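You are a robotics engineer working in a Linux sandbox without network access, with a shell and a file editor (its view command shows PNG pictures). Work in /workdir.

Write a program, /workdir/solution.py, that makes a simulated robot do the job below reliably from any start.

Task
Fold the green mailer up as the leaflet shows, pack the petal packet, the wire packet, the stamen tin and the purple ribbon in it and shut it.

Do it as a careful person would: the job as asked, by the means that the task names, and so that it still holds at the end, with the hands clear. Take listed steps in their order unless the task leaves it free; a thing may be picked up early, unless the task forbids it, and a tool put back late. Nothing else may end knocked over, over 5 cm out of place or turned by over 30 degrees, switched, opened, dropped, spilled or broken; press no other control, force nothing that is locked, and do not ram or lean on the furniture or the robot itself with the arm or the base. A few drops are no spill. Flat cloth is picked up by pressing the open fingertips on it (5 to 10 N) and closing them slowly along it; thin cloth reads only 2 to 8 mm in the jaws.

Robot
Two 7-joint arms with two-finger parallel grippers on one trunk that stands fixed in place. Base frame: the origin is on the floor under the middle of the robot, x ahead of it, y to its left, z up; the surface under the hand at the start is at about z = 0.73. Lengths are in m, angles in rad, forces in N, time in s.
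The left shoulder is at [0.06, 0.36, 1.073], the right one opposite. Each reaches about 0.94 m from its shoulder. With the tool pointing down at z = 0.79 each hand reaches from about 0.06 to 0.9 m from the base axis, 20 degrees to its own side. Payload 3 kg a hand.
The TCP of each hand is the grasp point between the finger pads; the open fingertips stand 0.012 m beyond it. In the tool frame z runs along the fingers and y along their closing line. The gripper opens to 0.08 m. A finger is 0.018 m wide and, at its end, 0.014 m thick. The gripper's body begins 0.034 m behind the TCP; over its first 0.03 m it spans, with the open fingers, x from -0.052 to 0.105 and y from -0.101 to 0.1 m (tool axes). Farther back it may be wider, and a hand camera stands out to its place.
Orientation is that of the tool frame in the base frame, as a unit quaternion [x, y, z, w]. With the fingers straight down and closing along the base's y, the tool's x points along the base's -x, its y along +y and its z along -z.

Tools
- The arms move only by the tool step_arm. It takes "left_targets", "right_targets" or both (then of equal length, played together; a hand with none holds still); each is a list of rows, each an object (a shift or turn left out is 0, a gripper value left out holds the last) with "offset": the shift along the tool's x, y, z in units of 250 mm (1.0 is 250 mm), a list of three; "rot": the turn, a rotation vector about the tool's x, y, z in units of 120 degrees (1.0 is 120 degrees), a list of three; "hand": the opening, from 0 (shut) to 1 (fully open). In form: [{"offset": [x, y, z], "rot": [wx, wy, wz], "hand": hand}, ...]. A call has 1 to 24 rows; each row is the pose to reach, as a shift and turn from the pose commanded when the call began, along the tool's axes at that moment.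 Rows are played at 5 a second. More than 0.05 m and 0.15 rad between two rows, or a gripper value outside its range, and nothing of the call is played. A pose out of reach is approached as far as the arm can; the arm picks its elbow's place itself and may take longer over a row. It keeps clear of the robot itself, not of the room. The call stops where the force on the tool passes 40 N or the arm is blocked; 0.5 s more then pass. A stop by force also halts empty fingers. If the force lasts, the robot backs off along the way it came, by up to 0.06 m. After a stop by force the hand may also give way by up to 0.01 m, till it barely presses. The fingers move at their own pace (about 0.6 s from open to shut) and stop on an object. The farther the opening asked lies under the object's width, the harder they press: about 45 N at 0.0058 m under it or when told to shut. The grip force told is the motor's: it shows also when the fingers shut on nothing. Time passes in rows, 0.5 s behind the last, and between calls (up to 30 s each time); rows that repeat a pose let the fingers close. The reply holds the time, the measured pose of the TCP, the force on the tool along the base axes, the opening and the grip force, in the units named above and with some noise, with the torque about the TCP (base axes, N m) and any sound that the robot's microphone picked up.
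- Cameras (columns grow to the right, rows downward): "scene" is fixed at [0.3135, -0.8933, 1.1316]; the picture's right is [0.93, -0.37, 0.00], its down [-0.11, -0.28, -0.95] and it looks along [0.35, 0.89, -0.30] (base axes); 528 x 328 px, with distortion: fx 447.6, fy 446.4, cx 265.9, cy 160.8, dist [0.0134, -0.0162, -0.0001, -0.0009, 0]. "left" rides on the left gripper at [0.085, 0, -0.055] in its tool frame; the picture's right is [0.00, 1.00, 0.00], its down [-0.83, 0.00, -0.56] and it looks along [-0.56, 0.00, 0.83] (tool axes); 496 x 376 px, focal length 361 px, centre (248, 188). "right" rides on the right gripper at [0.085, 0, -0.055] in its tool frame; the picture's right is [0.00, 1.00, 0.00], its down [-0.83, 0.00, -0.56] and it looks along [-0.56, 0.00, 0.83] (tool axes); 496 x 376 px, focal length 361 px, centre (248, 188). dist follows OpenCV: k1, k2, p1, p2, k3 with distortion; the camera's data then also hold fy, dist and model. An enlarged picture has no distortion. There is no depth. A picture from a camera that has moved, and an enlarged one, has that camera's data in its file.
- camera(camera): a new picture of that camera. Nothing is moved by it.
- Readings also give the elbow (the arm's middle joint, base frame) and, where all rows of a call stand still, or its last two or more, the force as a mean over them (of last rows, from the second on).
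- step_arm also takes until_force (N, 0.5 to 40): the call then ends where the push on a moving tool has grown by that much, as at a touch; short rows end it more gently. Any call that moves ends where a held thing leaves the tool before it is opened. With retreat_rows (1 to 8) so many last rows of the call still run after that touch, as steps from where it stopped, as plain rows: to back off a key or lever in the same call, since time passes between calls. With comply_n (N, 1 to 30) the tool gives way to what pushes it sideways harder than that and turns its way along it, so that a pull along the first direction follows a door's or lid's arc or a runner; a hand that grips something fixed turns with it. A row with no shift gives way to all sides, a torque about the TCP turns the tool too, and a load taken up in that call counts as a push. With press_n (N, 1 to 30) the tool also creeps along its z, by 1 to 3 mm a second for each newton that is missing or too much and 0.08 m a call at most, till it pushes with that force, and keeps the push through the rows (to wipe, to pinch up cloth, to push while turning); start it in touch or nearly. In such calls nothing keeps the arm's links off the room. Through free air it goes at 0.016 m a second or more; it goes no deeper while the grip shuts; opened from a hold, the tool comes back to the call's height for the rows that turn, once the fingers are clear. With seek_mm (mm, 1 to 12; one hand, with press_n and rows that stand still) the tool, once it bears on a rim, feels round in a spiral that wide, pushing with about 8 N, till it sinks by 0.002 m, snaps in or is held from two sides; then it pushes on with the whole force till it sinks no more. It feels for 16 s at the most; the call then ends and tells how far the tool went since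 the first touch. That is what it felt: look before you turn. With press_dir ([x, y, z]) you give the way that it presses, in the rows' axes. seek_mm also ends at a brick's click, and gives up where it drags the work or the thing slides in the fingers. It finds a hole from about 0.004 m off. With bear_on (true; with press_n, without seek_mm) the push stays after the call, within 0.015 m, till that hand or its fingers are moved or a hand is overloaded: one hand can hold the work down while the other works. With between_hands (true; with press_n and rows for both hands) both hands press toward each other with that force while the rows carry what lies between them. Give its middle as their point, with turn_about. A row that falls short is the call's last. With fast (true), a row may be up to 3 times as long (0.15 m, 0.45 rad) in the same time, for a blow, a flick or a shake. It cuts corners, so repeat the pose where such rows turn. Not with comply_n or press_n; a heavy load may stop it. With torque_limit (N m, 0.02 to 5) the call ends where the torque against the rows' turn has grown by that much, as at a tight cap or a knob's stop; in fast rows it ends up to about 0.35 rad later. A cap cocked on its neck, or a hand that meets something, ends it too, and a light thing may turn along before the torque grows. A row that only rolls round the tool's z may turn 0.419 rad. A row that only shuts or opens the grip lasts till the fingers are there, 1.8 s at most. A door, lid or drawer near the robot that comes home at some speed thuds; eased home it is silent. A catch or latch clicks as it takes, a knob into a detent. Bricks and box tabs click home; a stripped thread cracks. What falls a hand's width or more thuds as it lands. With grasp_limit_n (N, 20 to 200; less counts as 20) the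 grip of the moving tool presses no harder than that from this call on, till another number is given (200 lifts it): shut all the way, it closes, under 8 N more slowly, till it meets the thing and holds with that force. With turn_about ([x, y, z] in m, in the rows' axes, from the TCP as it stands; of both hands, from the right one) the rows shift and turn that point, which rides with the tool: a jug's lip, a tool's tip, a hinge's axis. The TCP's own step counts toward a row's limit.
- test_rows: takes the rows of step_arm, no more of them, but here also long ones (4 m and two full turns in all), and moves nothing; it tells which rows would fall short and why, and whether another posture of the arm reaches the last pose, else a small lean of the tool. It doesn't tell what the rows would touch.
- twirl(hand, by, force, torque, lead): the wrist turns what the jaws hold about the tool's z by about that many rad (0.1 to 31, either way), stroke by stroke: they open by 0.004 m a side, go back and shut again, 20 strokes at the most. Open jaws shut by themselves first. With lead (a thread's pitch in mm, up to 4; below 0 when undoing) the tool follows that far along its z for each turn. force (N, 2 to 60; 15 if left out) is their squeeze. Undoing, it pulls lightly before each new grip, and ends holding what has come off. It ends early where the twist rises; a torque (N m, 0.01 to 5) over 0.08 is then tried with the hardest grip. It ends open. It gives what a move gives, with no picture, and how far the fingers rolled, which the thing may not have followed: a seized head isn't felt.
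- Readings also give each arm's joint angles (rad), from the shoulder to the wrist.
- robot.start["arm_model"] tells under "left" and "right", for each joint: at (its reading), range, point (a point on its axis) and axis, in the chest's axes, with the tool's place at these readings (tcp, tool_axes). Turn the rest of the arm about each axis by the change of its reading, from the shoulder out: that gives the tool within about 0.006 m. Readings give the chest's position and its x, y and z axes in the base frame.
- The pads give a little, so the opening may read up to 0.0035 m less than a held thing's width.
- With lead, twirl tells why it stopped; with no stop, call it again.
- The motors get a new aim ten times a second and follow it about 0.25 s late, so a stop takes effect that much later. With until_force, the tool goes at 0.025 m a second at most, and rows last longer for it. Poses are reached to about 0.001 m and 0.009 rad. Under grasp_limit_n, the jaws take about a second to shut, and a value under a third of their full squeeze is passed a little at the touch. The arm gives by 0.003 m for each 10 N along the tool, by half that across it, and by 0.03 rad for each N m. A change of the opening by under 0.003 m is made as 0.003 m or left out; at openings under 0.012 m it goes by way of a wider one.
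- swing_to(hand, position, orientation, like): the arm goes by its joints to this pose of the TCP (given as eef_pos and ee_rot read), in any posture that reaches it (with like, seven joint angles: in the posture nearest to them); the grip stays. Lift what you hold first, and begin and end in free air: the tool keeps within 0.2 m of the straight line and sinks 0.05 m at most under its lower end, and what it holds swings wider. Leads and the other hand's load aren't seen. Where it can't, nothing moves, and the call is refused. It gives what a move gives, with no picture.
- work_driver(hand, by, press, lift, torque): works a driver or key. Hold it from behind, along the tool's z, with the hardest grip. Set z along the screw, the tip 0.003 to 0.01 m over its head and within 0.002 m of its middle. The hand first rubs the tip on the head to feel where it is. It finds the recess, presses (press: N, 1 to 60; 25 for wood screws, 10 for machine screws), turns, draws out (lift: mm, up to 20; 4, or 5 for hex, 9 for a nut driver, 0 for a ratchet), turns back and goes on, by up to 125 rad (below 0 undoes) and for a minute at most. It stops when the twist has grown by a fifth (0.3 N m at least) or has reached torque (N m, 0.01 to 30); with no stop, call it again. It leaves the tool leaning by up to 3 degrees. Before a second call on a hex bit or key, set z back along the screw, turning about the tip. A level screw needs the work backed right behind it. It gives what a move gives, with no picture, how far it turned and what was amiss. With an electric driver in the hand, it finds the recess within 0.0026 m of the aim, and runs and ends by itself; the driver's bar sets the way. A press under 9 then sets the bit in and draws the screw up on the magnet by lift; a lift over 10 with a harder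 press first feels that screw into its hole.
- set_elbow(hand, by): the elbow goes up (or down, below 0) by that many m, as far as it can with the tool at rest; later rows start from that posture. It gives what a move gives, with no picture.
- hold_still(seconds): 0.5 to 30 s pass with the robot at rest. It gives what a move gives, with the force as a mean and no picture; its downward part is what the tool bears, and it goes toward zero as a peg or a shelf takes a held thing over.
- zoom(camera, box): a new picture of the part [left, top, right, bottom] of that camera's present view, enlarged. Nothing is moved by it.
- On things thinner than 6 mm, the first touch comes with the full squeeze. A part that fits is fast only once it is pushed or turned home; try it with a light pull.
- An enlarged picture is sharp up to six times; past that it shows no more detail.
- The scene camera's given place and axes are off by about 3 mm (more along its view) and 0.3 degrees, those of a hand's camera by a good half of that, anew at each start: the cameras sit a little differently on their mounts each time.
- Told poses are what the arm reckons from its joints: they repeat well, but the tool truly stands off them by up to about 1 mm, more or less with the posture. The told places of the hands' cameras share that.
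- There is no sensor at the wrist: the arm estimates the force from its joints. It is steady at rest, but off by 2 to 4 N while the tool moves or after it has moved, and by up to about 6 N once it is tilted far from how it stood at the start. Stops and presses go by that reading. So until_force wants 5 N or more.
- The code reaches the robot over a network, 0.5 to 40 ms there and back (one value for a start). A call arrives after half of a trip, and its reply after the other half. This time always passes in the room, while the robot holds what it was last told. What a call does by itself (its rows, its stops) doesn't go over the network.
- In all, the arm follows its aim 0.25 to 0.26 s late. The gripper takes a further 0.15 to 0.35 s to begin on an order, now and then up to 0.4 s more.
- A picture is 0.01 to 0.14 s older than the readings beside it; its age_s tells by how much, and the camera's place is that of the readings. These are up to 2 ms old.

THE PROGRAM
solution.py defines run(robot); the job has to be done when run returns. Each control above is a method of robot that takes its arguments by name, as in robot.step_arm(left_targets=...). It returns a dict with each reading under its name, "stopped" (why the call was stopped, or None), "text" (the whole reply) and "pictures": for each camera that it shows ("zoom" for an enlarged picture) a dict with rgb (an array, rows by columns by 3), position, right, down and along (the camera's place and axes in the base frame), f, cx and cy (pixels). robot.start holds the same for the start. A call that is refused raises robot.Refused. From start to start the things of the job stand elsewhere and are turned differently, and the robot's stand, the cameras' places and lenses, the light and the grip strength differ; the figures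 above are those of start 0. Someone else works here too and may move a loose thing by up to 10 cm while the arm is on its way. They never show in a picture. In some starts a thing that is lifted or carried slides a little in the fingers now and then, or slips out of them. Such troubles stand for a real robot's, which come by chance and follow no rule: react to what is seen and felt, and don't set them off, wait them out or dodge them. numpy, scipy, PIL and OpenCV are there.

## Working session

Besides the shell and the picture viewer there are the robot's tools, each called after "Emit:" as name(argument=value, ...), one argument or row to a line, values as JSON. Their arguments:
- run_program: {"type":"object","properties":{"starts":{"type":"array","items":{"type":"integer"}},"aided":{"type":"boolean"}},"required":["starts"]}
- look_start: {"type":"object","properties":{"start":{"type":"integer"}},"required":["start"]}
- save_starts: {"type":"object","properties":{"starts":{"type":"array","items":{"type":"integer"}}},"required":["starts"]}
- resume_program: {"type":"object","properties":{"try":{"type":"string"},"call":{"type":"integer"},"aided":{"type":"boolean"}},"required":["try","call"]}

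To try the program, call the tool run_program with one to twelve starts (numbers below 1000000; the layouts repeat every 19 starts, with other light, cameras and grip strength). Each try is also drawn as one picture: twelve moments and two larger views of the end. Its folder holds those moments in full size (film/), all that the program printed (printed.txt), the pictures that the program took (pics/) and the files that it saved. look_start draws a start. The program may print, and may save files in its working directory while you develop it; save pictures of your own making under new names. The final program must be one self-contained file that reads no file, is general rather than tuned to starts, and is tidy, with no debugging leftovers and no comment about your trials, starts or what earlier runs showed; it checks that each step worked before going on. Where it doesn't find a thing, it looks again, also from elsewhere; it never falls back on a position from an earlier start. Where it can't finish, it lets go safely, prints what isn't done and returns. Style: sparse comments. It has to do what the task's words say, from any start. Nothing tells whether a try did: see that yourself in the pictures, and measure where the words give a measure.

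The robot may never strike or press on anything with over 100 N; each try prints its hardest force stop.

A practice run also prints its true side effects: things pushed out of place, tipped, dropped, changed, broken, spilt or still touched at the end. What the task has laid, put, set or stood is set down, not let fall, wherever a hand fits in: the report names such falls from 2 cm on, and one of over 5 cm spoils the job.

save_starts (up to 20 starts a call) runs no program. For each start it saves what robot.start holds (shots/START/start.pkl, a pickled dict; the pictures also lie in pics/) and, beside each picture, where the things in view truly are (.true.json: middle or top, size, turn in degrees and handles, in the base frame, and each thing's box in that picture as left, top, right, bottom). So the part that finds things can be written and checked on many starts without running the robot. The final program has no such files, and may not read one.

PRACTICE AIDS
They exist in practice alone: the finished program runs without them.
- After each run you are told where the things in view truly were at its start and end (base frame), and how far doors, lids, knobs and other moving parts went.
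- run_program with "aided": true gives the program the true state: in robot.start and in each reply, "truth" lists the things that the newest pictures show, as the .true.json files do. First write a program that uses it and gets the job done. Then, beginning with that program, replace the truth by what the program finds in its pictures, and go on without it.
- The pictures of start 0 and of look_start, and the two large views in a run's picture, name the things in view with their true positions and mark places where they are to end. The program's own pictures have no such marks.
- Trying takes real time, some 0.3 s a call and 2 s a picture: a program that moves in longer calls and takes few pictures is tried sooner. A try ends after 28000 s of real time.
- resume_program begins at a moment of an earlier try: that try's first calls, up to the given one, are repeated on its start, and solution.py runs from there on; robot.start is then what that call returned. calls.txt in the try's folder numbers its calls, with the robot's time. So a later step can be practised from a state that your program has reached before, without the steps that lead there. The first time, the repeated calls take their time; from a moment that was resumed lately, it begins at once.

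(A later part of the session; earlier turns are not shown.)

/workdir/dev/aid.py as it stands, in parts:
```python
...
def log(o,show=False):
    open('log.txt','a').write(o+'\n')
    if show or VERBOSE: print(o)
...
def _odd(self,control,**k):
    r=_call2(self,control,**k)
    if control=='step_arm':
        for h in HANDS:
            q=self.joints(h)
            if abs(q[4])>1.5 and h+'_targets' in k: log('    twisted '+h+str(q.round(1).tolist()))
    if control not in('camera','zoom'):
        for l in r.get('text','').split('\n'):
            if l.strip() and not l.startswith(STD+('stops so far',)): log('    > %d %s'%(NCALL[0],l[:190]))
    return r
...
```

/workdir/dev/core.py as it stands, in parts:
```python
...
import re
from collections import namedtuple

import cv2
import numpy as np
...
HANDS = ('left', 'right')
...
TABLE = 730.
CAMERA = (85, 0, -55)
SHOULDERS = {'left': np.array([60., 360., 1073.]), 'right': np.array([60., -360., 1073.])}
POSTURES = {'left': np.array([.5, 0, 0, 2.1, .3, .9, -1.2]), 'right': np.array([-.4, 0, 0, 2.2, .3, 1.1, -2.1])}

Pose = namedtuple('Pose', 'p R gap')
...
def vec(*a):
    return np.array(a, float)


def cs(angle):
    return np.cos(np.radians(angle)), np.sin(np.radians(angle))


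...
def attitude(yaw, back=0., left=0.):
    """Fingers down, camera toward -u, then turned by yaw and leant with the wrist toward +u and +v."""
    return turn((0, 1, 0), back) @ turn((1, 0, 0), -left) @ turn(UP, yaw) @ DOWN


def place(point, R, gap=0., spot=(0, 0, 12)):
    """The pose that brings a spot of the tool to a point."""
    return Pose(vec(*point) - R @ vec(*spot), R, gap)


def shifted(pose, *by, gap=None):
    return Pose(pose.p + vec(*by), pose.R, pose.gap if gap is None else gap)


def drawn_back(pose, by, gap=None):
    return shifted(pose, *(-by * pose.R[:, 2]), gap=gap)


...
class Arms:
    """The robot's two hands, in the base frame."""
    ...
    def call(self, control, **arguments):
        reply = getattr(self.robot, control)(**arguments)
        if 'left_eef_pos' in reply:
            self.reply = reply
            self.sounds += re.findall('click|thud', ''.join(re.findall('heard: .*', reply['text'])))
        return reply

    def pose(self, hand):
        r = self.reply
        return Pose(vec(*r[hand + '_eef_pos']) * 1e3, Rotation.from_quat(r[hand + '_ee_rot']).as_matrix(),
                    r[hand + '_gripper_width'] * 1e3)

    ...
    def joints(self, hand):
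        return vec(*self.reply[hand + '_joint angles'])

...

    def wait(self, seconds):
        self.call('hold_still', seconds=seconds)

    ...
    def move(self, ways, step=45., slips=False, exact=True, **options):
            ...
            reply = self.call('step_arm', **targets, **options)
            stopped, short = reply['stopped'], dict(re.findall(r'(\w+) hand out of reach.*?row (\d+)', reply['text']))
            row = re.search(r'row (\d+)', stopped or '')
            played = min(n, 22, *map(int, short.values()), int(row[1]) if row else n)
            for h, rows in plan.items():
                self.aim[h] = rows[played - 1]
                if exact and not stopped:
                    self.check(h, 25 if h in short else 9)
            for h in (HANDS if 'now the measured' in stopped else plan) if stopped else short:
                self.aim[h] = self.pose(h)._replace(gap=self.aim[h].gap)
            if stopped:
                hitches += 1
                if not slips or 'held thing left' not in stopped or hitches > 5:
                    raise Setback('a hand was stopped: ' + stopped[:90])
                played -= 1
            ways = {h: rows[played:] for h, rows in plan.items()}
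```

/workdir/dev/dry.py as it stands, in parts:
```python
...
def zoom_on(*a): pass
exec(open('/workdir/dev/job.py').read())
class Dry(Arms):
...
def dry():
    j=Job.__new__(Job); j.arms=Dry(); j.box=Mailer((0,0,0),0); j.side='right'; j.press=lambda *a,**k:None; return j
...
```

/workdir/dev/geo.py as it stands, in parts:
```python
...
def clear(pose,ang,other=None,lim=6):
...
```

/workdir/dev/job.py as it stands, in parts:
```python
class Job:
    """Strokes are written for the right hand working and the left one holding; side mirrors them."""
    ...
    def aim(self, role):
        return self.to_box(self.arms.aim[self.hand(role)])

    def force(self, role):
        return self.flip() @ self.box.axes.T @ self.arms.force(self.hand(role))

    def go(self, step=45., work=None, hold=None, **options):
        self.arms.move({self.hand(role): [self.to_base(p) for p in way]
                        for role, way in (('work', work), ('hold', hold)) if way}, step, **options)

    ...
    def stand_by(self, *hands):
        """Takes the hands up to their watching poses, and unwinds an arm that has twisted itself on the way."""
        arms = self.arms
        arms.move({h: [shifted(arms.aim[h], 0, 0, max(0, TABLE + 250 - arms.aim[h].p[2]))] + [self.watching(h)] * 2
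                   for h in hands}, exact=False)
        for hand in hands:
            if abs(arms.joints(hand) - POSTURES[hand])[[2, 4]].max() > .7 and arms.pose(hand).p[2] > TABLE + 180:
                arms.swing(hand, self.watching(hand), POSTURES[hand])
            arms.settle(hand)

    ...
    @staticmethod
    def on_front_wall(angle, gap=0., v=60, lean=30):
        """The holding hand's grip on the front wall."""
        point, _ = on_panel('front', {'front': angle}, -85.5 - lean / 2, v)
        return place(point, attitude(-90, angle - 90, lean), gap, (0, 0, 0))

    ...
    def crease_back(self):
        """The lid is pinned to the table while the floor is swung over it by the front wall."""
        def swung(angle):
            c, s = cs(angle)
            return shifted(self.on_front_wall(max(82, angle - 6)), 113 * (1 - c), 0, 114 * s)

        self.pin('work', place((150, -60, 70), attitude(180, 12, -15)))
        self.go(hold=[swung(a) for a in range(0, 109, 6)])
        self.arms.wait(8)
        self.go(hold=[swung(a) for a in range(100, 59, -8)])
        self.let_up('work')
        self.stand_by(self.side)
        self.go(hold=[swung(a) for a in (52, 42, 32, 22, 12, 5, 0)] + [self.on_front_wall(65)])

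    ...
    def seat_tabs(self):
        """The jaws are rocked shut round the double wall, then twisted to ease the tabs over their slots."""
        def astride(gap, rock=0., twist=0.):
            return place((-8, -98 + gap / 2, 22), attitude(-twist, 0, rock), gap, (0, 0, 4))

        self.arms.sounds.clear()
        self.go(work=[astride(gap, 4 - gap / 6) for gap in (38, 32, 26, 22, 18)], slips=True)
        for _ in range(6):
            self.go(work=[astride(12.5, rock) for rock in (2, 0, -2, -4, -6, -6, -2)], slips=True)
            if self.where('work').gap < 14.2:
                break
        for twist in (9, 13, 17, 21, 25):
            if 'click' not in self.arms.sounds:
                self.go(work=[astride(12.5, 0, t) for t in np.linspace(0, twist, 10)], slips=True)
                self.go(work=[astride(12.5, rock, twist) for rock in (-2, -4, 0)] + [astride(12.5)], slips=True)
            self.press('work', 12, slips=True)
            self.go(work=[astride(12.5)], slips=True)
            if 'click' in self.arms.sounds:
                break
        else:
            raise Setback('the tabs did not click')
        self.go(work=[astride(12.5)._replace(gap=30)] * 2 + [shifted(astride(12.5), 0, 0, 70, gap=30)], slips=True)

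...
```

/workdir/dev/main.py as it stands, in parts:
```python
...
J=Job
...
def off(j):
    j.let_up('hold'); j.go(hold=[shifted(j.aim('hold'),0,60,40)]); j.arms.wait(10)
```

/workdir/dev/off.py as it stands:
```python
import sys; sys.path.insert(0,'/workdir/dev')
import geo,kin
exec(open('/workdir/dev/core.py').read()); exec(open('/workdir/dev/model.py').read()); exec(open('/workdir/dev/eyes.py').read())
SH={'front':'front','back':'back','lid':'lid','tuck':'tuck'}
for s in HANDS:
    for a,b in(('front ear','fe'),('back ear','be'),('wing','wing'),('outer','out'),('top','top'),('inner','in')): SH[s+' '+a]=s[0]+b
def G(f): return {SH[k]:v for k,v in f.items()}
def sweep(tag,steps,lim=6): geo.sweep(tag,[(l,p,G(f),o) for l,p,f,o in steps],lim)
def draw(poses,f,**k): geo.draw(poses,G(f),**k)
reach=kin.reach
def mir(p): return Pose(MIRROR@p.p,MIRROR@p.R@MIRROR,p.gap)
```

Emit:
resume_program(
  try="072_start16",
  call=122,
  aided=true,
)

```text
start 16: the program ran to its end; ended at 253 s after 12 calls; force stops 0; side effects: parcel front is still touched; parcel right inner is still touched; picture: runs/076_start16/film.png
truly, at the start (base frame, m): green mailer middle [0.536, -0.187, 0.731], turned -86.0 degrees; petal packet middle [0.84, 0.08, 0.745], turned -87.0 degrees; green mailer inside top [0.54, -0.187, 0.733], turned -86.0 degrees; wire packet middle [0.755, 0.075, 0.744], turned -87.0 degrees; stamen tin middle [0.833, 0.22, 0.745], turned -177.0 degrees; purple ribbon middle [0.748, 0.215, 0.745], turned 3.0 degrees; green mailer front wall middle [0.451, -0.193, 0.731], turned to -0.0 degrees (shut 90.0, open 0.0); green mailer left outer wall middle [0.528, -0.062, 0.731], turned to -0.0 degrees (shut 90.0, open 0.0); green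 mailer left front ear middle [0.444, -0.076, 0.731], turned to -0.0 degrees (shut 90.0, open 0.0); green mailer back wall middle [0.622, -0.181, 0.731], turned to -0.0 degrees (shut 90.0, open 0.0); green mailer left wall top middle [0.525, -0.03, 0.731], turned to 0.0 degrees (shut 90.0, open 0.0); green mailer left back ear middle [0.612, -0.064, 0.731], turned to 0.0 degrees (shut 90.0, open 0.0); green mailer left inner wall middle [0.523, 0.002, 0.731], turned to 0.0 degrees (shut 90.0, open 0.0); green mailer right front ear middle [0.461, -0.31, 0.731], turned to -0.0 degrees (shut 90.0, open 0.0); green mailer right outer wall middle [0.545, -0.312, 0.731], turned to -0.0 degrees (shut 90.0, open 0.0); green mailer right back ear middle [0.629, -0.298, 0.731], turned to 0.0 degrees (shut 90.0, open 0.0)
truly, at the end (base frame, m): green mailer middle [0.512, -0.225, 0.732], turned -90.0 degrees; petal packet middle [0.84, 0.08, 0.745], turned -87.0 degrees; green mailer inside top [0.516, -0.225, 0.733], turned -90.0 degrees; green mailer right outer wall middle [0.512, -0.321, 0.761], turned to 88.7 degrees (shut 90.0, open 0.0); green mailer right wall top middle [0.512, -0.318, 0.789], turned to 98.0 degrees (shut 90.0, open 0.0); green mailer right inner wall middle [0.512, -0.3, 0.764], turned to 51.4 degrees (shut 90.0, open 0.0); green mailer right front ear middle [0.479, -0.317, 0.76], turned to 89.4 degrees (shut 90.0, open 0.0); green mailer right back ear middle [0.545, -0.317, 0.76], turned to 89.4 degrees (shut 90.0, open 0.0); green mailer left front ear middle [0.453, -0.107, 0.759], turned to -3.7 degrees (shut 90.0, open 0.0); green mailer front wall middle [0.454, -0.225, 0.76], turned to 87.7 degrees (shut 90.0, open 0.0); green mailer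 left outer wall middle [0.512, -0.1, 0.732], turned to 0.9 degrees (shut 90.0, open 0.0); green mailer right lid wing middle [0.573, -0.33, 0.845], turned to 0.1 degrees (shut 90.0, open 0.0); green mailer back wall middle [0.57, -0.225, 0.761], turned to 87.0 degrees (shut 90.0, open 0.0); green mailer lid middle [0.573, -0.225, 0.844], turned to 1.1 degrees (shut 90.0, open 0.0); green mailer left inner wall middle [0.512, -0.036, 0.734], turned to 1.3 degrees (shut 90.0, open 0.0); green mailer tuck flap middle [0.576, -0.225, 0.925], turned to 0.1 degrees (shut 90.0, open 0.0)
truly, parts that move: green mailer front wall turns from 90 (shut) to 0 (open) degrees: -0 at the start, -0 to 87.7 on the way, 87.7 at the end; green mailer left outer wall turns from 90 (shut) to 0 (open) degrees: -0 at the start, -0 to 0.9 on the way, 0.9 at the end; green mailer left front ear turns from 90 (shut) to 0 (open) degrees: -0 at the start, -3.7 to -0 on the way, -3.7 at the end; green mailer back wall turns from 90 (shut) to 0 (open) degrees: -0 at the start, -0 to 87 on the way, 87 at the end; green mailer left wall top turns from 90 (shut) to 0 (open) degrees: 0 at the start, 0 to 1.3 on the way, 1.3 at the end; green mailer left back ear turns from 90 (shut) to 0 (open) degrees: 0 at the start, 0 to 0 on the way, 0 at the end; green mailer left inner wall turns from 90 (shut) to 0 (open) degrees: 0 at the start, 0 to 1.3 on the way, 1.3 at the end; green mailer right front ear turns from 90 (shut) to 0 (open) degrees: -0 at the start, -0 to 89.4 on the way, 89.4 at the end
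[ -8. -98.  43.] [-58.  59.  46.]
-95 every row is in reach
-85 right hand would fall short: row 1 (row 1: the arm would meet the other arm; short by 0.009 m and 0.0 rad; another posture of the arm reaches the last pose)
-79 right hand would fall short: row 1 (row 1: the arm would meet the other arm; short by 0.017 m and 0.0 rad; another posture of the arm reaches the last pose)
-70 right hand would fall short: row 1 (row 1: the arm would meet the other arm; short by 0.024 m and 0.0 rad; another posture of the arm reaches the last pose)
-50 right hand would fall short: row 1 (row 1: the arm would meet the other arm; short by 0.042 m and 0.0 rad; another posture of the arm reaches the last pose)
g12 right hand would fall short: row 1 (row 1: the arm would meet the other arm; short by 0.024 m and 0.0 rad; another posture of the arm reaches the last pose)
u12 right hand would fall short: row 1 (row 1: the arm would meet the other arm; short by 0.043 m and 0.0 rad; another posture of the arm reaches the last pose)
60 30 right hand would fall short: row 2 (row 2: the arm would meet the other arm; short by 0.047 m and 0.0 rad; another posture of the arm reaches the last pose)
56 38 right hand would fall short: row 2 (row 2: the arm would meet the other arm; short by 0.055 m and 0.0 rad; another posture of the arm reaches the last pose)
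66 30 right hand would fall short: row 2 (row 2: the arm would meet the other arm; short by 0.047 m and 0.0 rad; another posture of the arm reaches the last pose)
70 20 right hand would fall short: row 2 (row 2: the arm would meet the other arm; short by 0.029 m and 0.0 rad; another posture of the arm reaches the last pose)
```

```bash
cd /workdir; python3 - <<'E'
s=open('dev/core.py').read()
s=s.replace("""            for h in (HANDS if 'now the measured' in stopped else plan) if stopped else short:
                self.aim[h] = self.pose(h)._replace(gap=self.aim[h].gap)
            if stopped:
""","""            for h in short:
                p, R, _ = self.pose(h)
                self.aim[h] = Pose(p - R @ (GIVE * (self.force(h) @ R)), R, self.aim[h].gap)
                if 'other arm' in reply['text']:
                    self.raise_elbows(*HANDS)
            if stopped:
                for h in HANDS if 'now the measured' in stopped else plan:
                    self.aim[h] = self.pose(h)._replace(gap=self.aim[h].gap)
""")
s=s.replace("""    def wait(self, seconds):""","""    def raise_elbows(self, *hands):
        \"\"\"Elbows drift toward each other while the hands lean outward.\"\"\"
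        for hand in hands:
            with suppress(self.robot.Refused):
                self.call('set_elbow', hand=hand, by=.15)

    def wait(self, seconds):""")
s=s.replace("from collections import namedtuple\n","from collections import namedtuple\nfrom contextlib import suppress\n")
s=s.replace("CAMERA = (85, 0, -55)\n","CAMERA = (85, 0, -55)\nGIVE = np.array([.15, .15, .3])\n")
open('dev/core.py','w').write(s)
s=open('dev/job.py').read()
s=s.replace("""        self.arms.sounds.clear()
        self.go(work=[astride(gap, 4""","""        self.arms.sounds.clear()
        self.arms.raise_elbows(self.side)
        self.go(work=[astride(gap, 4""")
open('dev/job.py','w').write(s)
s=open('dev/aid.py').read()
s+='''
_re=Arms.raise_elbows
def _lre(self,*hs):
    o=' '.join(h[0]+str((vec(*self.reply[h+'_elbow'])*1e3).round()) for h in hs); t=self.reply['time_s']
    _re(self,*hs); log('    elbows %s -> %s %.1fs'%(o,' '.join(h[0]+str((vec(*self.reply[h+'_elbow'])*1e3).round())+str(self.joints(h).round(1)) for h in hs),self.reply['time_s']-t))
Arms.raise_elbows=_lre
'''
open('dev/aid.py','w').write(s)
E
cat > /tmp/x.py <<'E'
def s1(j): j.side='right'; j.arms.aim['left']=j.arms.aim['left']._replace(gap=0); j.seat_tabs()
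E
dev/b s1 /tmp/x.py
cat > dev/lg <<'E'
#!/bin/bash
# lg run-glob [n] : tail of the log
for d in /workdir/runs/$1*; do echo "=== $(basename $d)"; tail -${2:-40} $d/log.txt | sed 's/ t=[0-9]*//; s/seat_tabs/st/; s/e([^)]*)//g; s/out of reach, approached as far as the arm can/SHORT/' | cut -c1-${3:-150}; done
E
chmod +x dev/lg
```

```text
(no output)
```

Emit:
resume_program(
  try="072_start16",
  call=122,
  aided=true,
)

```text
start 16: the program ran to its end; ended at 298 s after 47 calls; force stops 0; side effects: parcel front is still touched; picture: runs/077_start16/film.png
truly, at the start (base frame, m): green mailer middle [0.536, -0.187, 0.731], turned -86.0 degrees; petal packet middle [0.84, 0.08, 0.745], turned -87.0 degrees; green mailer inside top [0.54, -0.187, 0.733], turned -86.0 degrees; wire packet middle [0.755, 0.075, 0.744], turned -87.0 degrees; stamen tin middle [0.833, 0.22, 0.745], turned -177.0 degrees; purple ribbon middle [0.748, 0.215, 0.745], turned 3.0 degrees; green mailer front wall middle [0.451, -0.193, 0.731], turned to -0.0 degrees (shut 90.0, open 0.0); green mailer left outer wall middle [0.528, -0.062, 0.731], turned to -0.0 degrees (shut 90.0, open 0.0); green mailer left front ear middle [0.444, -0.076, 0.731], turned to -0.0 degrees (shut 90.0, open 0.0); green mailer back wall middle [0.622, -0.181, 0.731], turned to -0.0 degrees (shut 90.0, open 0.0); green mailer left wall top middle [0.525, -0.03, 0.731], turned to 0.0 degrees (shut 90.0, open 0.0); green mailer left back ear middle [0.612, -0.064, 0.731], turned to 0.0 degrees (shut 90.0, open 0.0); green mailer left inner wall middle [0.523, 0.002, 0.731], turned to 0.0 degrees (shut 90.0, open 0.0); green mailer right front ear middle [0.461, -0.31, 0.731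], turned to -0.0 degrees (shut 90.0, open 0.0); green mailer right outer wall middle [0.545, -0.312, 0.731], turned to -0.0 degrees (shut 90.0, open 0.0); green mailer right back ear middle [0.629, -0.298, 0.731], turned to 0.0 degrees (shut 90.0, open 0.0)
truly, at the end (base frame, m): green mailer middle [0.511, -0.224, 0.732], turned -90.0 degrees; petal packet middle [0.84, 0.08, 0.745], turned -87.0 degrees; green mailer inside top [0.515, -0.224, 0.733], turned -90.0 degrees; green mailer right wall top middle [0.511, -0.317, 0.79], turned to 88.3 degrees (shut 90.0, open 0.0); green mailer left front ear middle [0.452, -0.107, 0.759], turned to -3.7 degrees (shut 90.0, open 0.0); green mailer front wall middle [0.454, -0.224, 0.76], turned to 88.2 degrees (shut 90.0, open 0.0); green mailer right inner wall middle [0.511, -0.313, 0.761], turned to 91.0 degrees (shut 90.0, open 0.0); green mailer right outer wall middle [0.511, -0.32, 0.761], turned to 89.5 degrees (shut 90.0, open 0.0); green mailer right front ear middle [0.479, -0.317, 0.76], turned to 89.5 degrees (shut 90.0, open 0.0); green mailer right lid wing middle [0.57, -0.33, 0.846], turned to 0.1 degrees (shut 90.0, open 0.0); green mailer right back ear middle [0.544, -0.317, 0.76], turned to 89.5 degrees (shut 90.0, open 0.0); green mailer left outer wall middle [0.511, -0.099, 0.732], turned to 0.7 degrees (shut 90.0, open 0.0); green mailer lid middle [0.57, -0.224, 0.845], turned to 1.1 degrees (shut 90.0, open 0.0); green mailer back wall middle [0.568, -0.224, 0.761], turned to 88.2 degrees (shut 90.0, open 0.0); green mailer left inner wall middle [0.511, -0.035, 0.734], turned to 1.2 degrees (shut 90.0, open 0.0)
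truly, parts that move: green mailer front wall turns from 90 (shut) to 0 (open) degrees: -0 at the start, -0 to 88.2 on the way, 88.2 at the end; green mailer left outer wall turns from 90 (shut) to 0 (open) degrees: -0 at the start, -0 to 0.9 on the way, 0.7 at the end; green mailer left front ear turns from 90 (shut) to 0 (open) degrees: -0 at the start, -3.7 to -0 on the way, -3.7 at the end; green mailer back wall turns from 90 (shut) to 0 (open) degrees: -0 at the start, -0 to 88.2 on the way, 88.2 at the end; green mailer left wall top turns from 90 (shut) to 0 (open) degrees: 0 at the start, 0 to 1.3 on the way, 1.2 at the end; green mailer left back ear turns from 90 (shut) to 0 (open) degrees: 0 at the start, 0 to 0 on the way, 0 at the end; green mailer left inner wall turns from 90 (shut) to 0 (open) degrees: 0 at the start, 0 to 1.3 on the way, 1.2 at the end; green mailer right front ear turns from 90 (shut) to 0 (open) degrees: -0 at the start, -0 to 89.9 on the way, 89.5 at the end
```

```bash
cd /workdir; dev/lg 077 50
```

```text
=== 077_start16
    > 10 left hand SHORT: row 1
    > 11 right hand SHORT: row 1
    elbows l[ 220.  141. 1255.] r[ 234. -198. 1297.] -> l[ 220.  141. 1255.][ 0.9  0.7  0.1  1.9  1.3  0.2 -1.8] r[ 233. -197. 1297.][ 1.   0.6 -0.7  
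    > 12 right hand SHORT: row 1 (row 1: the arm would meet the other arm; short by 0.006 m and 0.017 rad)
    > 13 left hand SHORT: row 1
    > 14 right hand SHORT: row 1
    elbows l[ 220.  141. 1255.] r[ 234. -197. 1297.] -> l[ 220.  141. 1255.][ 0.9  0.7  0.1  1.9  1.3  0.2 -1.8] r[ 234. -197. 1297.][ 1.   0.6 -0.7  
[15]   st L[-1,3,2]w2.7/42N R[1,-1,8]w13.9/9N off(0.0,0.8,0.2) rt=70 ri=103 TAB 83.0/90.3/70.3 w13.9
    > 16 right hand SHORT: row 4 (row 4: the arm would meet the other arm; short by 0.0 m and 0.052 rad)
    > 17 left hand SHORT: row 1
    > 18 right hand SHORT: row 1
    elbows l[ 220.  140. 1255.] r[ 234. -199. 1297.] -> l[ 220.  140. 1254.][ 0.9  0.7  0.1  1.9  1.3  0.2 -1.8] r[ 234. -198. 1297.][ 1.   0.6 -0.7  
    > 19 right hand SHORT: row 1 (row 1: the arm would meet the other arm; short by 0.002 m and 0.07 rad)
    > 20 left hand SHORT: row 1
    > 21 right hand SHORT: row 1
    elbows l[ 220.  140. 1254.] r[ 234. -198. 1297.] -> l[ 219.  140. 1254.][ 0.9  0.7  0.1  1.9  1.3  0.2 -1.8] r[ 234. -198. 1297.][ 1.   0.6 -0.7  
    > 22 right hand SHORT: row 1 (row 1: the arm would meet the other arm; short by 0.002 m and 0.087 rad)
    > 23 left hand SHORT: row 1
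    > 24 right hand SHORT: row 1
    elbows l[ 219.  140. 1254.] r[ 234. -198. 1297.] -> l[ 219.  140. 1254.][ 0.9  0.7  0.1  1.9  1.3  0.2 -1.8] r[ 234. -198. 1297.][ 1.   0.6 -0.7  
    > 25 right hand SHORT: row 1 (row 1: the arm would meet the other arm; short by 0.002 m and 0.105 rad)
    > 26 left hand SHORT: row 1
    > 27 right hand SHORT: row 1
    elbows l[ 219.  140. 1254.] r[ 234. -198. 1297.] -> l[ 219.  140. 1254.][ 0.9  0.7  0.1  1.9  1.3  0.2 -1.8] r[ 234. -198. 1297.][ 1.   0.6 -0.7  
    > 28 right hand SHORT: row 1 (row 1: the arm would meet the other arm; short by 0.002 m and 0.122 rad)
    > 29 left hand SHORT: row 1
    > 30 right hand SHORT: row 1
    elbows l[ 220.  140. 1254.] r[ 234. -198. 1297.] -> l[ 220.  140. 1254.][ 0.9  0.7  0.1  1.9  1.3  0.2 -1.8] r[ 234. -198. 1297.][ 1.   0.6 -0.7  
    > 31 right hand SHORT: row 1 (row 1: the arm would meet the other arm; short by 0.002 m and 0.14 rad)
    > 32 left hand SHORT: row 1
    > 33 right hand SHORT: row 1
    elbows l[ 220.  140. 1254.] r[ 234. -198. 1297.] -> l[ 220.  140. 1254.][ 0.9  0.7  0.1  1.9  1.3  0.2 -1.8] r[ 234. -198. 1297.][ 1.   0.6 -0.7  
    > 34 right hand SHORT: row 2 (row 2: the arm would meet the other arm; short by 0.001 m and 0.07 rad)
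    > 35 left hand SHORT: row 1
    > 36 right hand SHORT: row 1
    elbows l[ 220.  140. 1254.] r[ 227. -182. 1289.] -> l[ 220.  140. 1254.][ 0.9  0.7  0.1  1.9  1.3  0.2 -1.8] r[ 227. -182. 1289.][ 1.1  0.6 -0.8  
[36]   st L[-1,4,3]w2.7/42N R[3,1,8]w13.9/9N off(0.2,0.1,-0.1) ri=105 TAB 84.9/89.6/70.3 w13.9
    > 37 stopped in row 5 (right hand): the held thing left the tool; the commanded pose is now the measured one
[38]   st L[0,-1,-1]w2.7/42N R[0,1,9] off(-0.2,-0.1,0.1) ri=108 TAB 87.2/89.8/69.7 w11.8
[39]   press L[-1,-1,0]w2.7/42N R[2,1,20] off(-0.2,-0.1,0.1)  TAB 87.3/89.8/69.9 w11.8
[40]   st L[0,-1,-1]w2.7/42N R[1,1,9] off(-0.0,-0.1,0.0)  TAB 87.2/89.8/69.7 w11.8
[41]   st L[0,2,0]w2.7/42N R[0,-1,6]w13.9/9N off(0.0,0.2,-0.0) ri=110 TAB 88.7/89.9/69.3 w13.9
    > 42 heard: click, click
    > 42 stopped in row 5 (right hand): the held thing left the tool; the commanded pose is now the measured one
[43]   st L[0,-1,-1]w2.7/43N R[1,-1,5] off(-0.7,0.3,0.1) rt=80 ri=99 TAB 88.8/89.8/79.8 w11.5
[44]   press L[-1,0,0]w2.7/42N R[5,0,13] off(-0.7,0.4,0.1) rt=87 ri=94 TAB 89.9/89.6/86.7 w11.5
[45]   press L[-1,0,0]w2.7/43N R[7,0,16] off(-1.0,0.6,-0.0) rt=90 ri=91 TAB 90.0/89.8/89.5 w11.5
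[46]   st L[-1,0,-1]w2.7/42N R[0,-1,2] off(-1.0,0.5,-0.0)  TAB 89.9/89.6/89.5 w11.5
[47]   st L[0,1,-1]w2.7/43N R[0,1,-1] off(-0.6,0.5,0.0)  TAB 88.8/89.5/88.3 w29.6
[47] == s1 L[0,1,-1]w2.7/43N R[0,1,-1] off(-0.6,0.5,0.0) 
```

```bash
cd /workdir; cat > /tmp/t.py <<'E'
exec(open('/workdir/dev/off.py').read())
np.set_printoptions(precision=0,suppress=True,linewidth=150)
ql=[0.93,0.73,0.05,1.89,1.29,0.24,-1.85]; qr=[1.14,0.66,-0.88,2.44,1.15,0.55,-0.71]
for h,q in(('left',ql),('right',qr)):
    t,R,P,Ax=kin.fk(h,q); print(h,t*1e3); print(np.c_[P*1e3,Ax*100])
print(kin.AM['right']['range'])
E
python3 /tmp/t.py; head -12 runs/077_start16/log.txt | cut -c1-260
```

```text
left [ 452. -165.  774.]
[[  60.  360. 1073.    0.    0. -100.]
 [  60.  360. 1073.   80.   60.    0.]
 [ 186.  191. 1308.  -40.   53.  -75.]
 [ 219.  139. 1254.   82.   57.   -3.]
 [ 361.  -83.  962.  -26.   43.   87.]
 [ 361.  -83.  962.  -26.   83.  -49.]
 [ 449. -115.  860.   -3.   50.   87.]]
right [ 503. -321.  772.]
[[  60. -360. 1073.    0.    0.  100.]
 [  60. -360. 1073.  -91.   42.    0.]
 [ 141. -184. 1323.   26.   56.   79.]
 [ 216. -173. 1290.  -32.   82.  -47.]
 [ 438. -264.  979.   39.  -34.  -86.]
 [ 438. -264.  979.   65.   76.   -0.]
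 [ 504. -321.  872.   -0.    0. -100.]]
[[-2.86234, 2.86234], [-1.72788, 1.72788], [-2.86234, 2.86234], [0.10472, 3.03687], [-2.86234, 2.86234], [-0.57596, 3.12414], [-3.64774, 2.07694]]
    > 2 right hand out of reach, approached as far as the arm can: row 1
    elbows r[ 216. -172. 1290.] -> r[ 225. -200. 1305.][ 1.   0.6 -0.8  2.5  1.   0.5 -0.6] 0.9s
    > 3 right hand out of reach, approached as far as the arm can: row 4 (row 4: the arm would meet the other arm; short by 0.004 m and 0.017 rad)
    > 4 left hand out of reach, approached as far as the arm can: row 1
    > 5 right hand out of reach, approached as far as the arm can: row 1
    elbows l[ 220.  141. 1255.] r[ 234. -197. 1296.] -> l[ 220.  141. 1255.][ 0.9  0.7  0.1  1.9  1.3  0.2 -1.8] r[ 234. -197. 1296.][ 1.   0.6 -0.7  2.4  1.1  0.4 -0.7] 1.6s
    > 6 right hand out of reach, approached as far as the arm can: row 1 (row 1: the arm would meet the other arm; short by 0.005 m and 0.035 rad)
    > 7 left hand out of reach, approached as far as the arm can: row 1
    > 8 right hand out of reach, approached as far as the arm can: row 1
    elbows l[ 220.  141. 1255.] r[ 234. -198. 1297.] -> l[ 220.  141. 1255.][ 0.9  0.7  0.1  1.9  1.3  0.2 -1.8] r[ 234. -197. 1297.][ 1.   0.6 -0.7  2.4  1.1  0.4 -0.7] 1.6s
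[8]   seat_tabs t=260 L[-2,5,4]w2.7/42N R[2,-7,6]w20.6/17N off(-0.0,1.9,0.0) front=88 back=87 lfe=-4 rfe=90 rbe=90 ro=90 rt=83 ri=82 TAB 74.8/89.5/83.4 w20.6
    > 9 right hand out of reach, approached as far as the arm can: row 1 (row 1: the arm would meet the other arm; short by 0.007 m and 0.052 rad)
```

View /workdir/runs/076_start16/film.png

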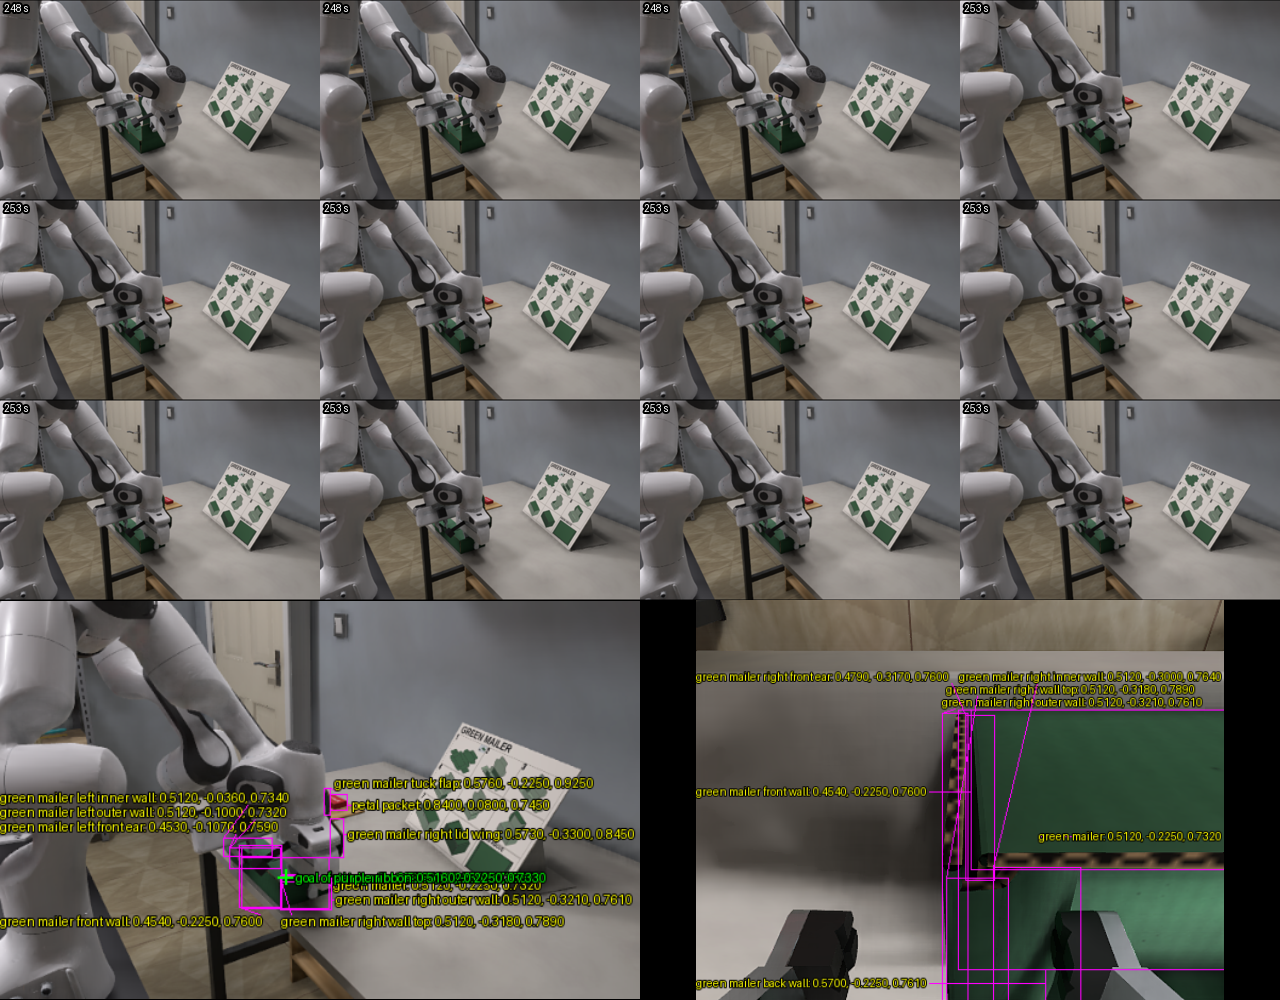

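```bash
cd /workdir; python3 - <<'E'
s=open('dev/core.py').read()
s=s.replace("""                if 'other arm' in reply['text']:
                    self.raise_elbows(*HANDS)
""","")
a=s.index("    def raise_elbows"); b=s.index("    def wait(")
s=s[:a]+s[b:]
s=s.replace("from contextlib import suppress\n","")
s=s.replace("POSTURES = {'left': np.array([.5, 0, 0, 2.1, .3, .9, -1.2]), 'right': np.array([-.4, 0, 0, 2.2, .3, 1.1, -2.1])}","POSTURES = {'left': np.array([.4, 0, .1, 2.1, .3, .9, -1.2]), 'right': np.array([-.5, 0, .1, 2.2, .3, 1.1, -2.1])}")
open('dev/core.py','w').write(s)
s=open('dev/job.py').read()
s=s.replace("        self.arms.raise_elbows(self.side)\n","")
s=s.replace("[[2, 4]].max() > .7","[[2, 4]].max() > .45")
s=s.replace("def on_front_wall(angle, gap=0., v=60, lean=30):","def on_front_wall(angle, gap=0., v=72, lean=15):")
s=s.replace("-85.5 - lean / 2, v)","-90 - lean * .4, v)")
s=s.replace("place((150, -60, 70), attitude(180, 12, -15))","place((150, -66, 70), attitude(180, 12, -20))")
s=s.replace("for twist in (9, 13, 17, 21, 25):","for twist in (11, 14, 17, 20, 23):")
open('dev/job.py','w').write(s)
s=open('dev/aid.py').read()
s=s[:s.index("_re=Arms.raise_elbows")]
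s=s.replace("if abs(q[4])>1.5 and","if abs(q[4])>1.0 and")
open('dev/aid.py','w').write(s)
E
cat > /tmp/t.py <<'E'
exec(open('/workdir/dev/dry.py').read())
F={'front':88,'back':90}
for s in HANDS: F.update({s+' front ear':90,s+' back ear':90,s+' outer':90,s+' top':90,s+' inner':90})
geo.MIRRORED[0]=True
sweep('hold',[(g,drawn_back(Job.on_front_wall(88,g),d),F,place((-8,-79,22),attitude(0),38,(0,0,4))) for g in(3,44) for d in(0,20,45)],8)
sweep('tuck',[(g,drawn_back(Job.on_front_wall(89,g,36,41),d),F,None) for g in(3,24) for d in(0,20,45)],8)
sweep('hoist',[(a,shifted(Job.on_front_wall(max(82,a-6),3),113*(1-cs(a)[0]),0,114*cs(a)[1]),{},place((150,-66,3),attitude(180,12,-20))) for a in range(20,109,11)],25)
E
python3 /tmp/t.py
cat > dev/full <<'E'
calib,plan,pinch,first_front,snap,hoist,snap,J.overfold_front,snap,J.overfold_back,snap,shift,snap1,J.fold_back_ear,snap1,J.fold_front_ear,snap1,side1,J.lock_side,snap1,J.release_front,snap,'left',grip,J.fold_back_ear,snap1,J.fold_front_ear,snap1,side2,J.lock_side,J.release_front,snap,pack,snap,prep,J.fold_tuck,snapw,J.fold_wing,handover,J.fold_wing,snapw,J.close_lid,off,snap
E
dev/b "$(cat dev/full)"; grep -h -A14 "^SQ" runs/072*/log.txt | grep "^SQ\|front=[1-9][0-9]" | cut -c1-100 | awk '/^SQ/{printf "\n%s ",$0; next}{printf "%s ",$NF}'
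```

```text
hold: tip+/front -0.0@3[3..3]; tip-/front -0.0@3[3..3]; tip-/lin 1.8@3[3..44]; fl+/front 6.0@3[3..3]; fl-/front 6.0@3[3..3]; fl-/lfe 4.0@3[3..44]; fl-/lout 6.6@3[3..44]; fl-/ltop 1.4@3[3..44]; fl-/lin 0.5@3[3..44]; box/other 2.6@3[3..44]; tip+/lfe 5.5@3[3..3]; tip+/ltop 6.7@3[3..3]; tip+/lin 6.3@3[3..3]; tip-/lfe 5.3@3[3..44]; tip-/lout 8.0@3[3..3]; tip-/ltop 2.8@3[3..44]
tuck: body/front 5.1@3[3..24]; tip+/front -1.0@3[3..3]; tip-/front 0.6@3[3..3]; fl+/front 5.0@3[3..3]; fl-/front 6.8@3[3..3]
hoist: 

SQ (7, 11) 
SQ (4, 9) 
SQ (5, 12) 
SQ (7, 11) 
SQ (7, 11) 
SQ (4, 9) front=40 front=19 
SQ (5, 12) 
SQ (7, 11) 
SQ (5, 12) 
SQ (7, 11) front=35 front=15 
SQ (7, 11) front=36 front=16 
SQ (4, 9) 
SQ (4, 9) front=37 front=17 
SQ (4, 9) 
SQ (5, 12) front=39 front=18 
SQ (7, 11) 
SQ (4, 9) front=39 front=18 
```

```bash
cd /workdir; ls; ls dev; wc -l dev/*.py; cat dev/full; cat dev/b
```

```text
__pycache__
dev
pics
runs
shots
solution.py
start0
aid.py
b
core.py
dry.py
e1.py
e10.py
e2.py
e3.py
e4.py
e5.py
e6.py
e7.py
e8.py
e9.py
eyes.py
full
geo.py
job.py
kin.py
last
leaflets.json
lg
lib0.py
lib1.py
main.py
mk
model.py
off.py
ortho.png
poses.json
sheet
sv.py
x1.py
x2.py
x3.py
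x4.py
x5.py
x6.py
x7.py
  118 dev/aid.py
  184 dev/core.py
   35 dev/dry.py
   20 dev/e1.py
   43 dev/e10.py
   24 dev/e2.py
   30 dev/e3.py
   27 dev/e4.py
   32 dev/e5.py
   31 dev/e6.py
   30 dev/e7.py
   27 dev/e8.py
   10 dev/e9.py
  198 dev/eyes.py
   99 dev/geo.py
  375 dev/job.py
   48 dev/kin.py
   79 dev/lib0.py
   12 dev/lib1.py
   75 dev/main.py
   54 dev/model.py
   11 dev/off.py
   45 dev/sv.py
   65 dev/x1.py
   38 dev/x2.py
    2 dev/x3.py
    7 dev/x4.py
   29 dev/x5.py
    5 dev/x6.py
   39 dev/x7.py
 1792 total
calib,plan,pinch,first_front,snap,hoist,snap,J.overfold_front,snap,J.overfold_back,snap,shift,snap1,J.fold_back_ear,snap1,J.fold_front_ear,snap1,side1,J.lock_side,snap1,J.release_front,snap,'left',grip,J.fold_back_ear,snap1,J.fold_front_ear,snap1,side2,J.lock_side,J.release_front,snap,pack,snap,prep,J.fold_tuck,snapw,J.fold_wing,handover,J.fold_wing,snapw,J.close_lid,off,snap
#!/bin/bash
cd /workdir; (cat dev/core.py dev/model.py dev/eyes.py dev/job.py dev/aid.py dev/main.py $2; echo "STEPS=[$1]") > solution.py; python3 -m py_compile solution.py
```

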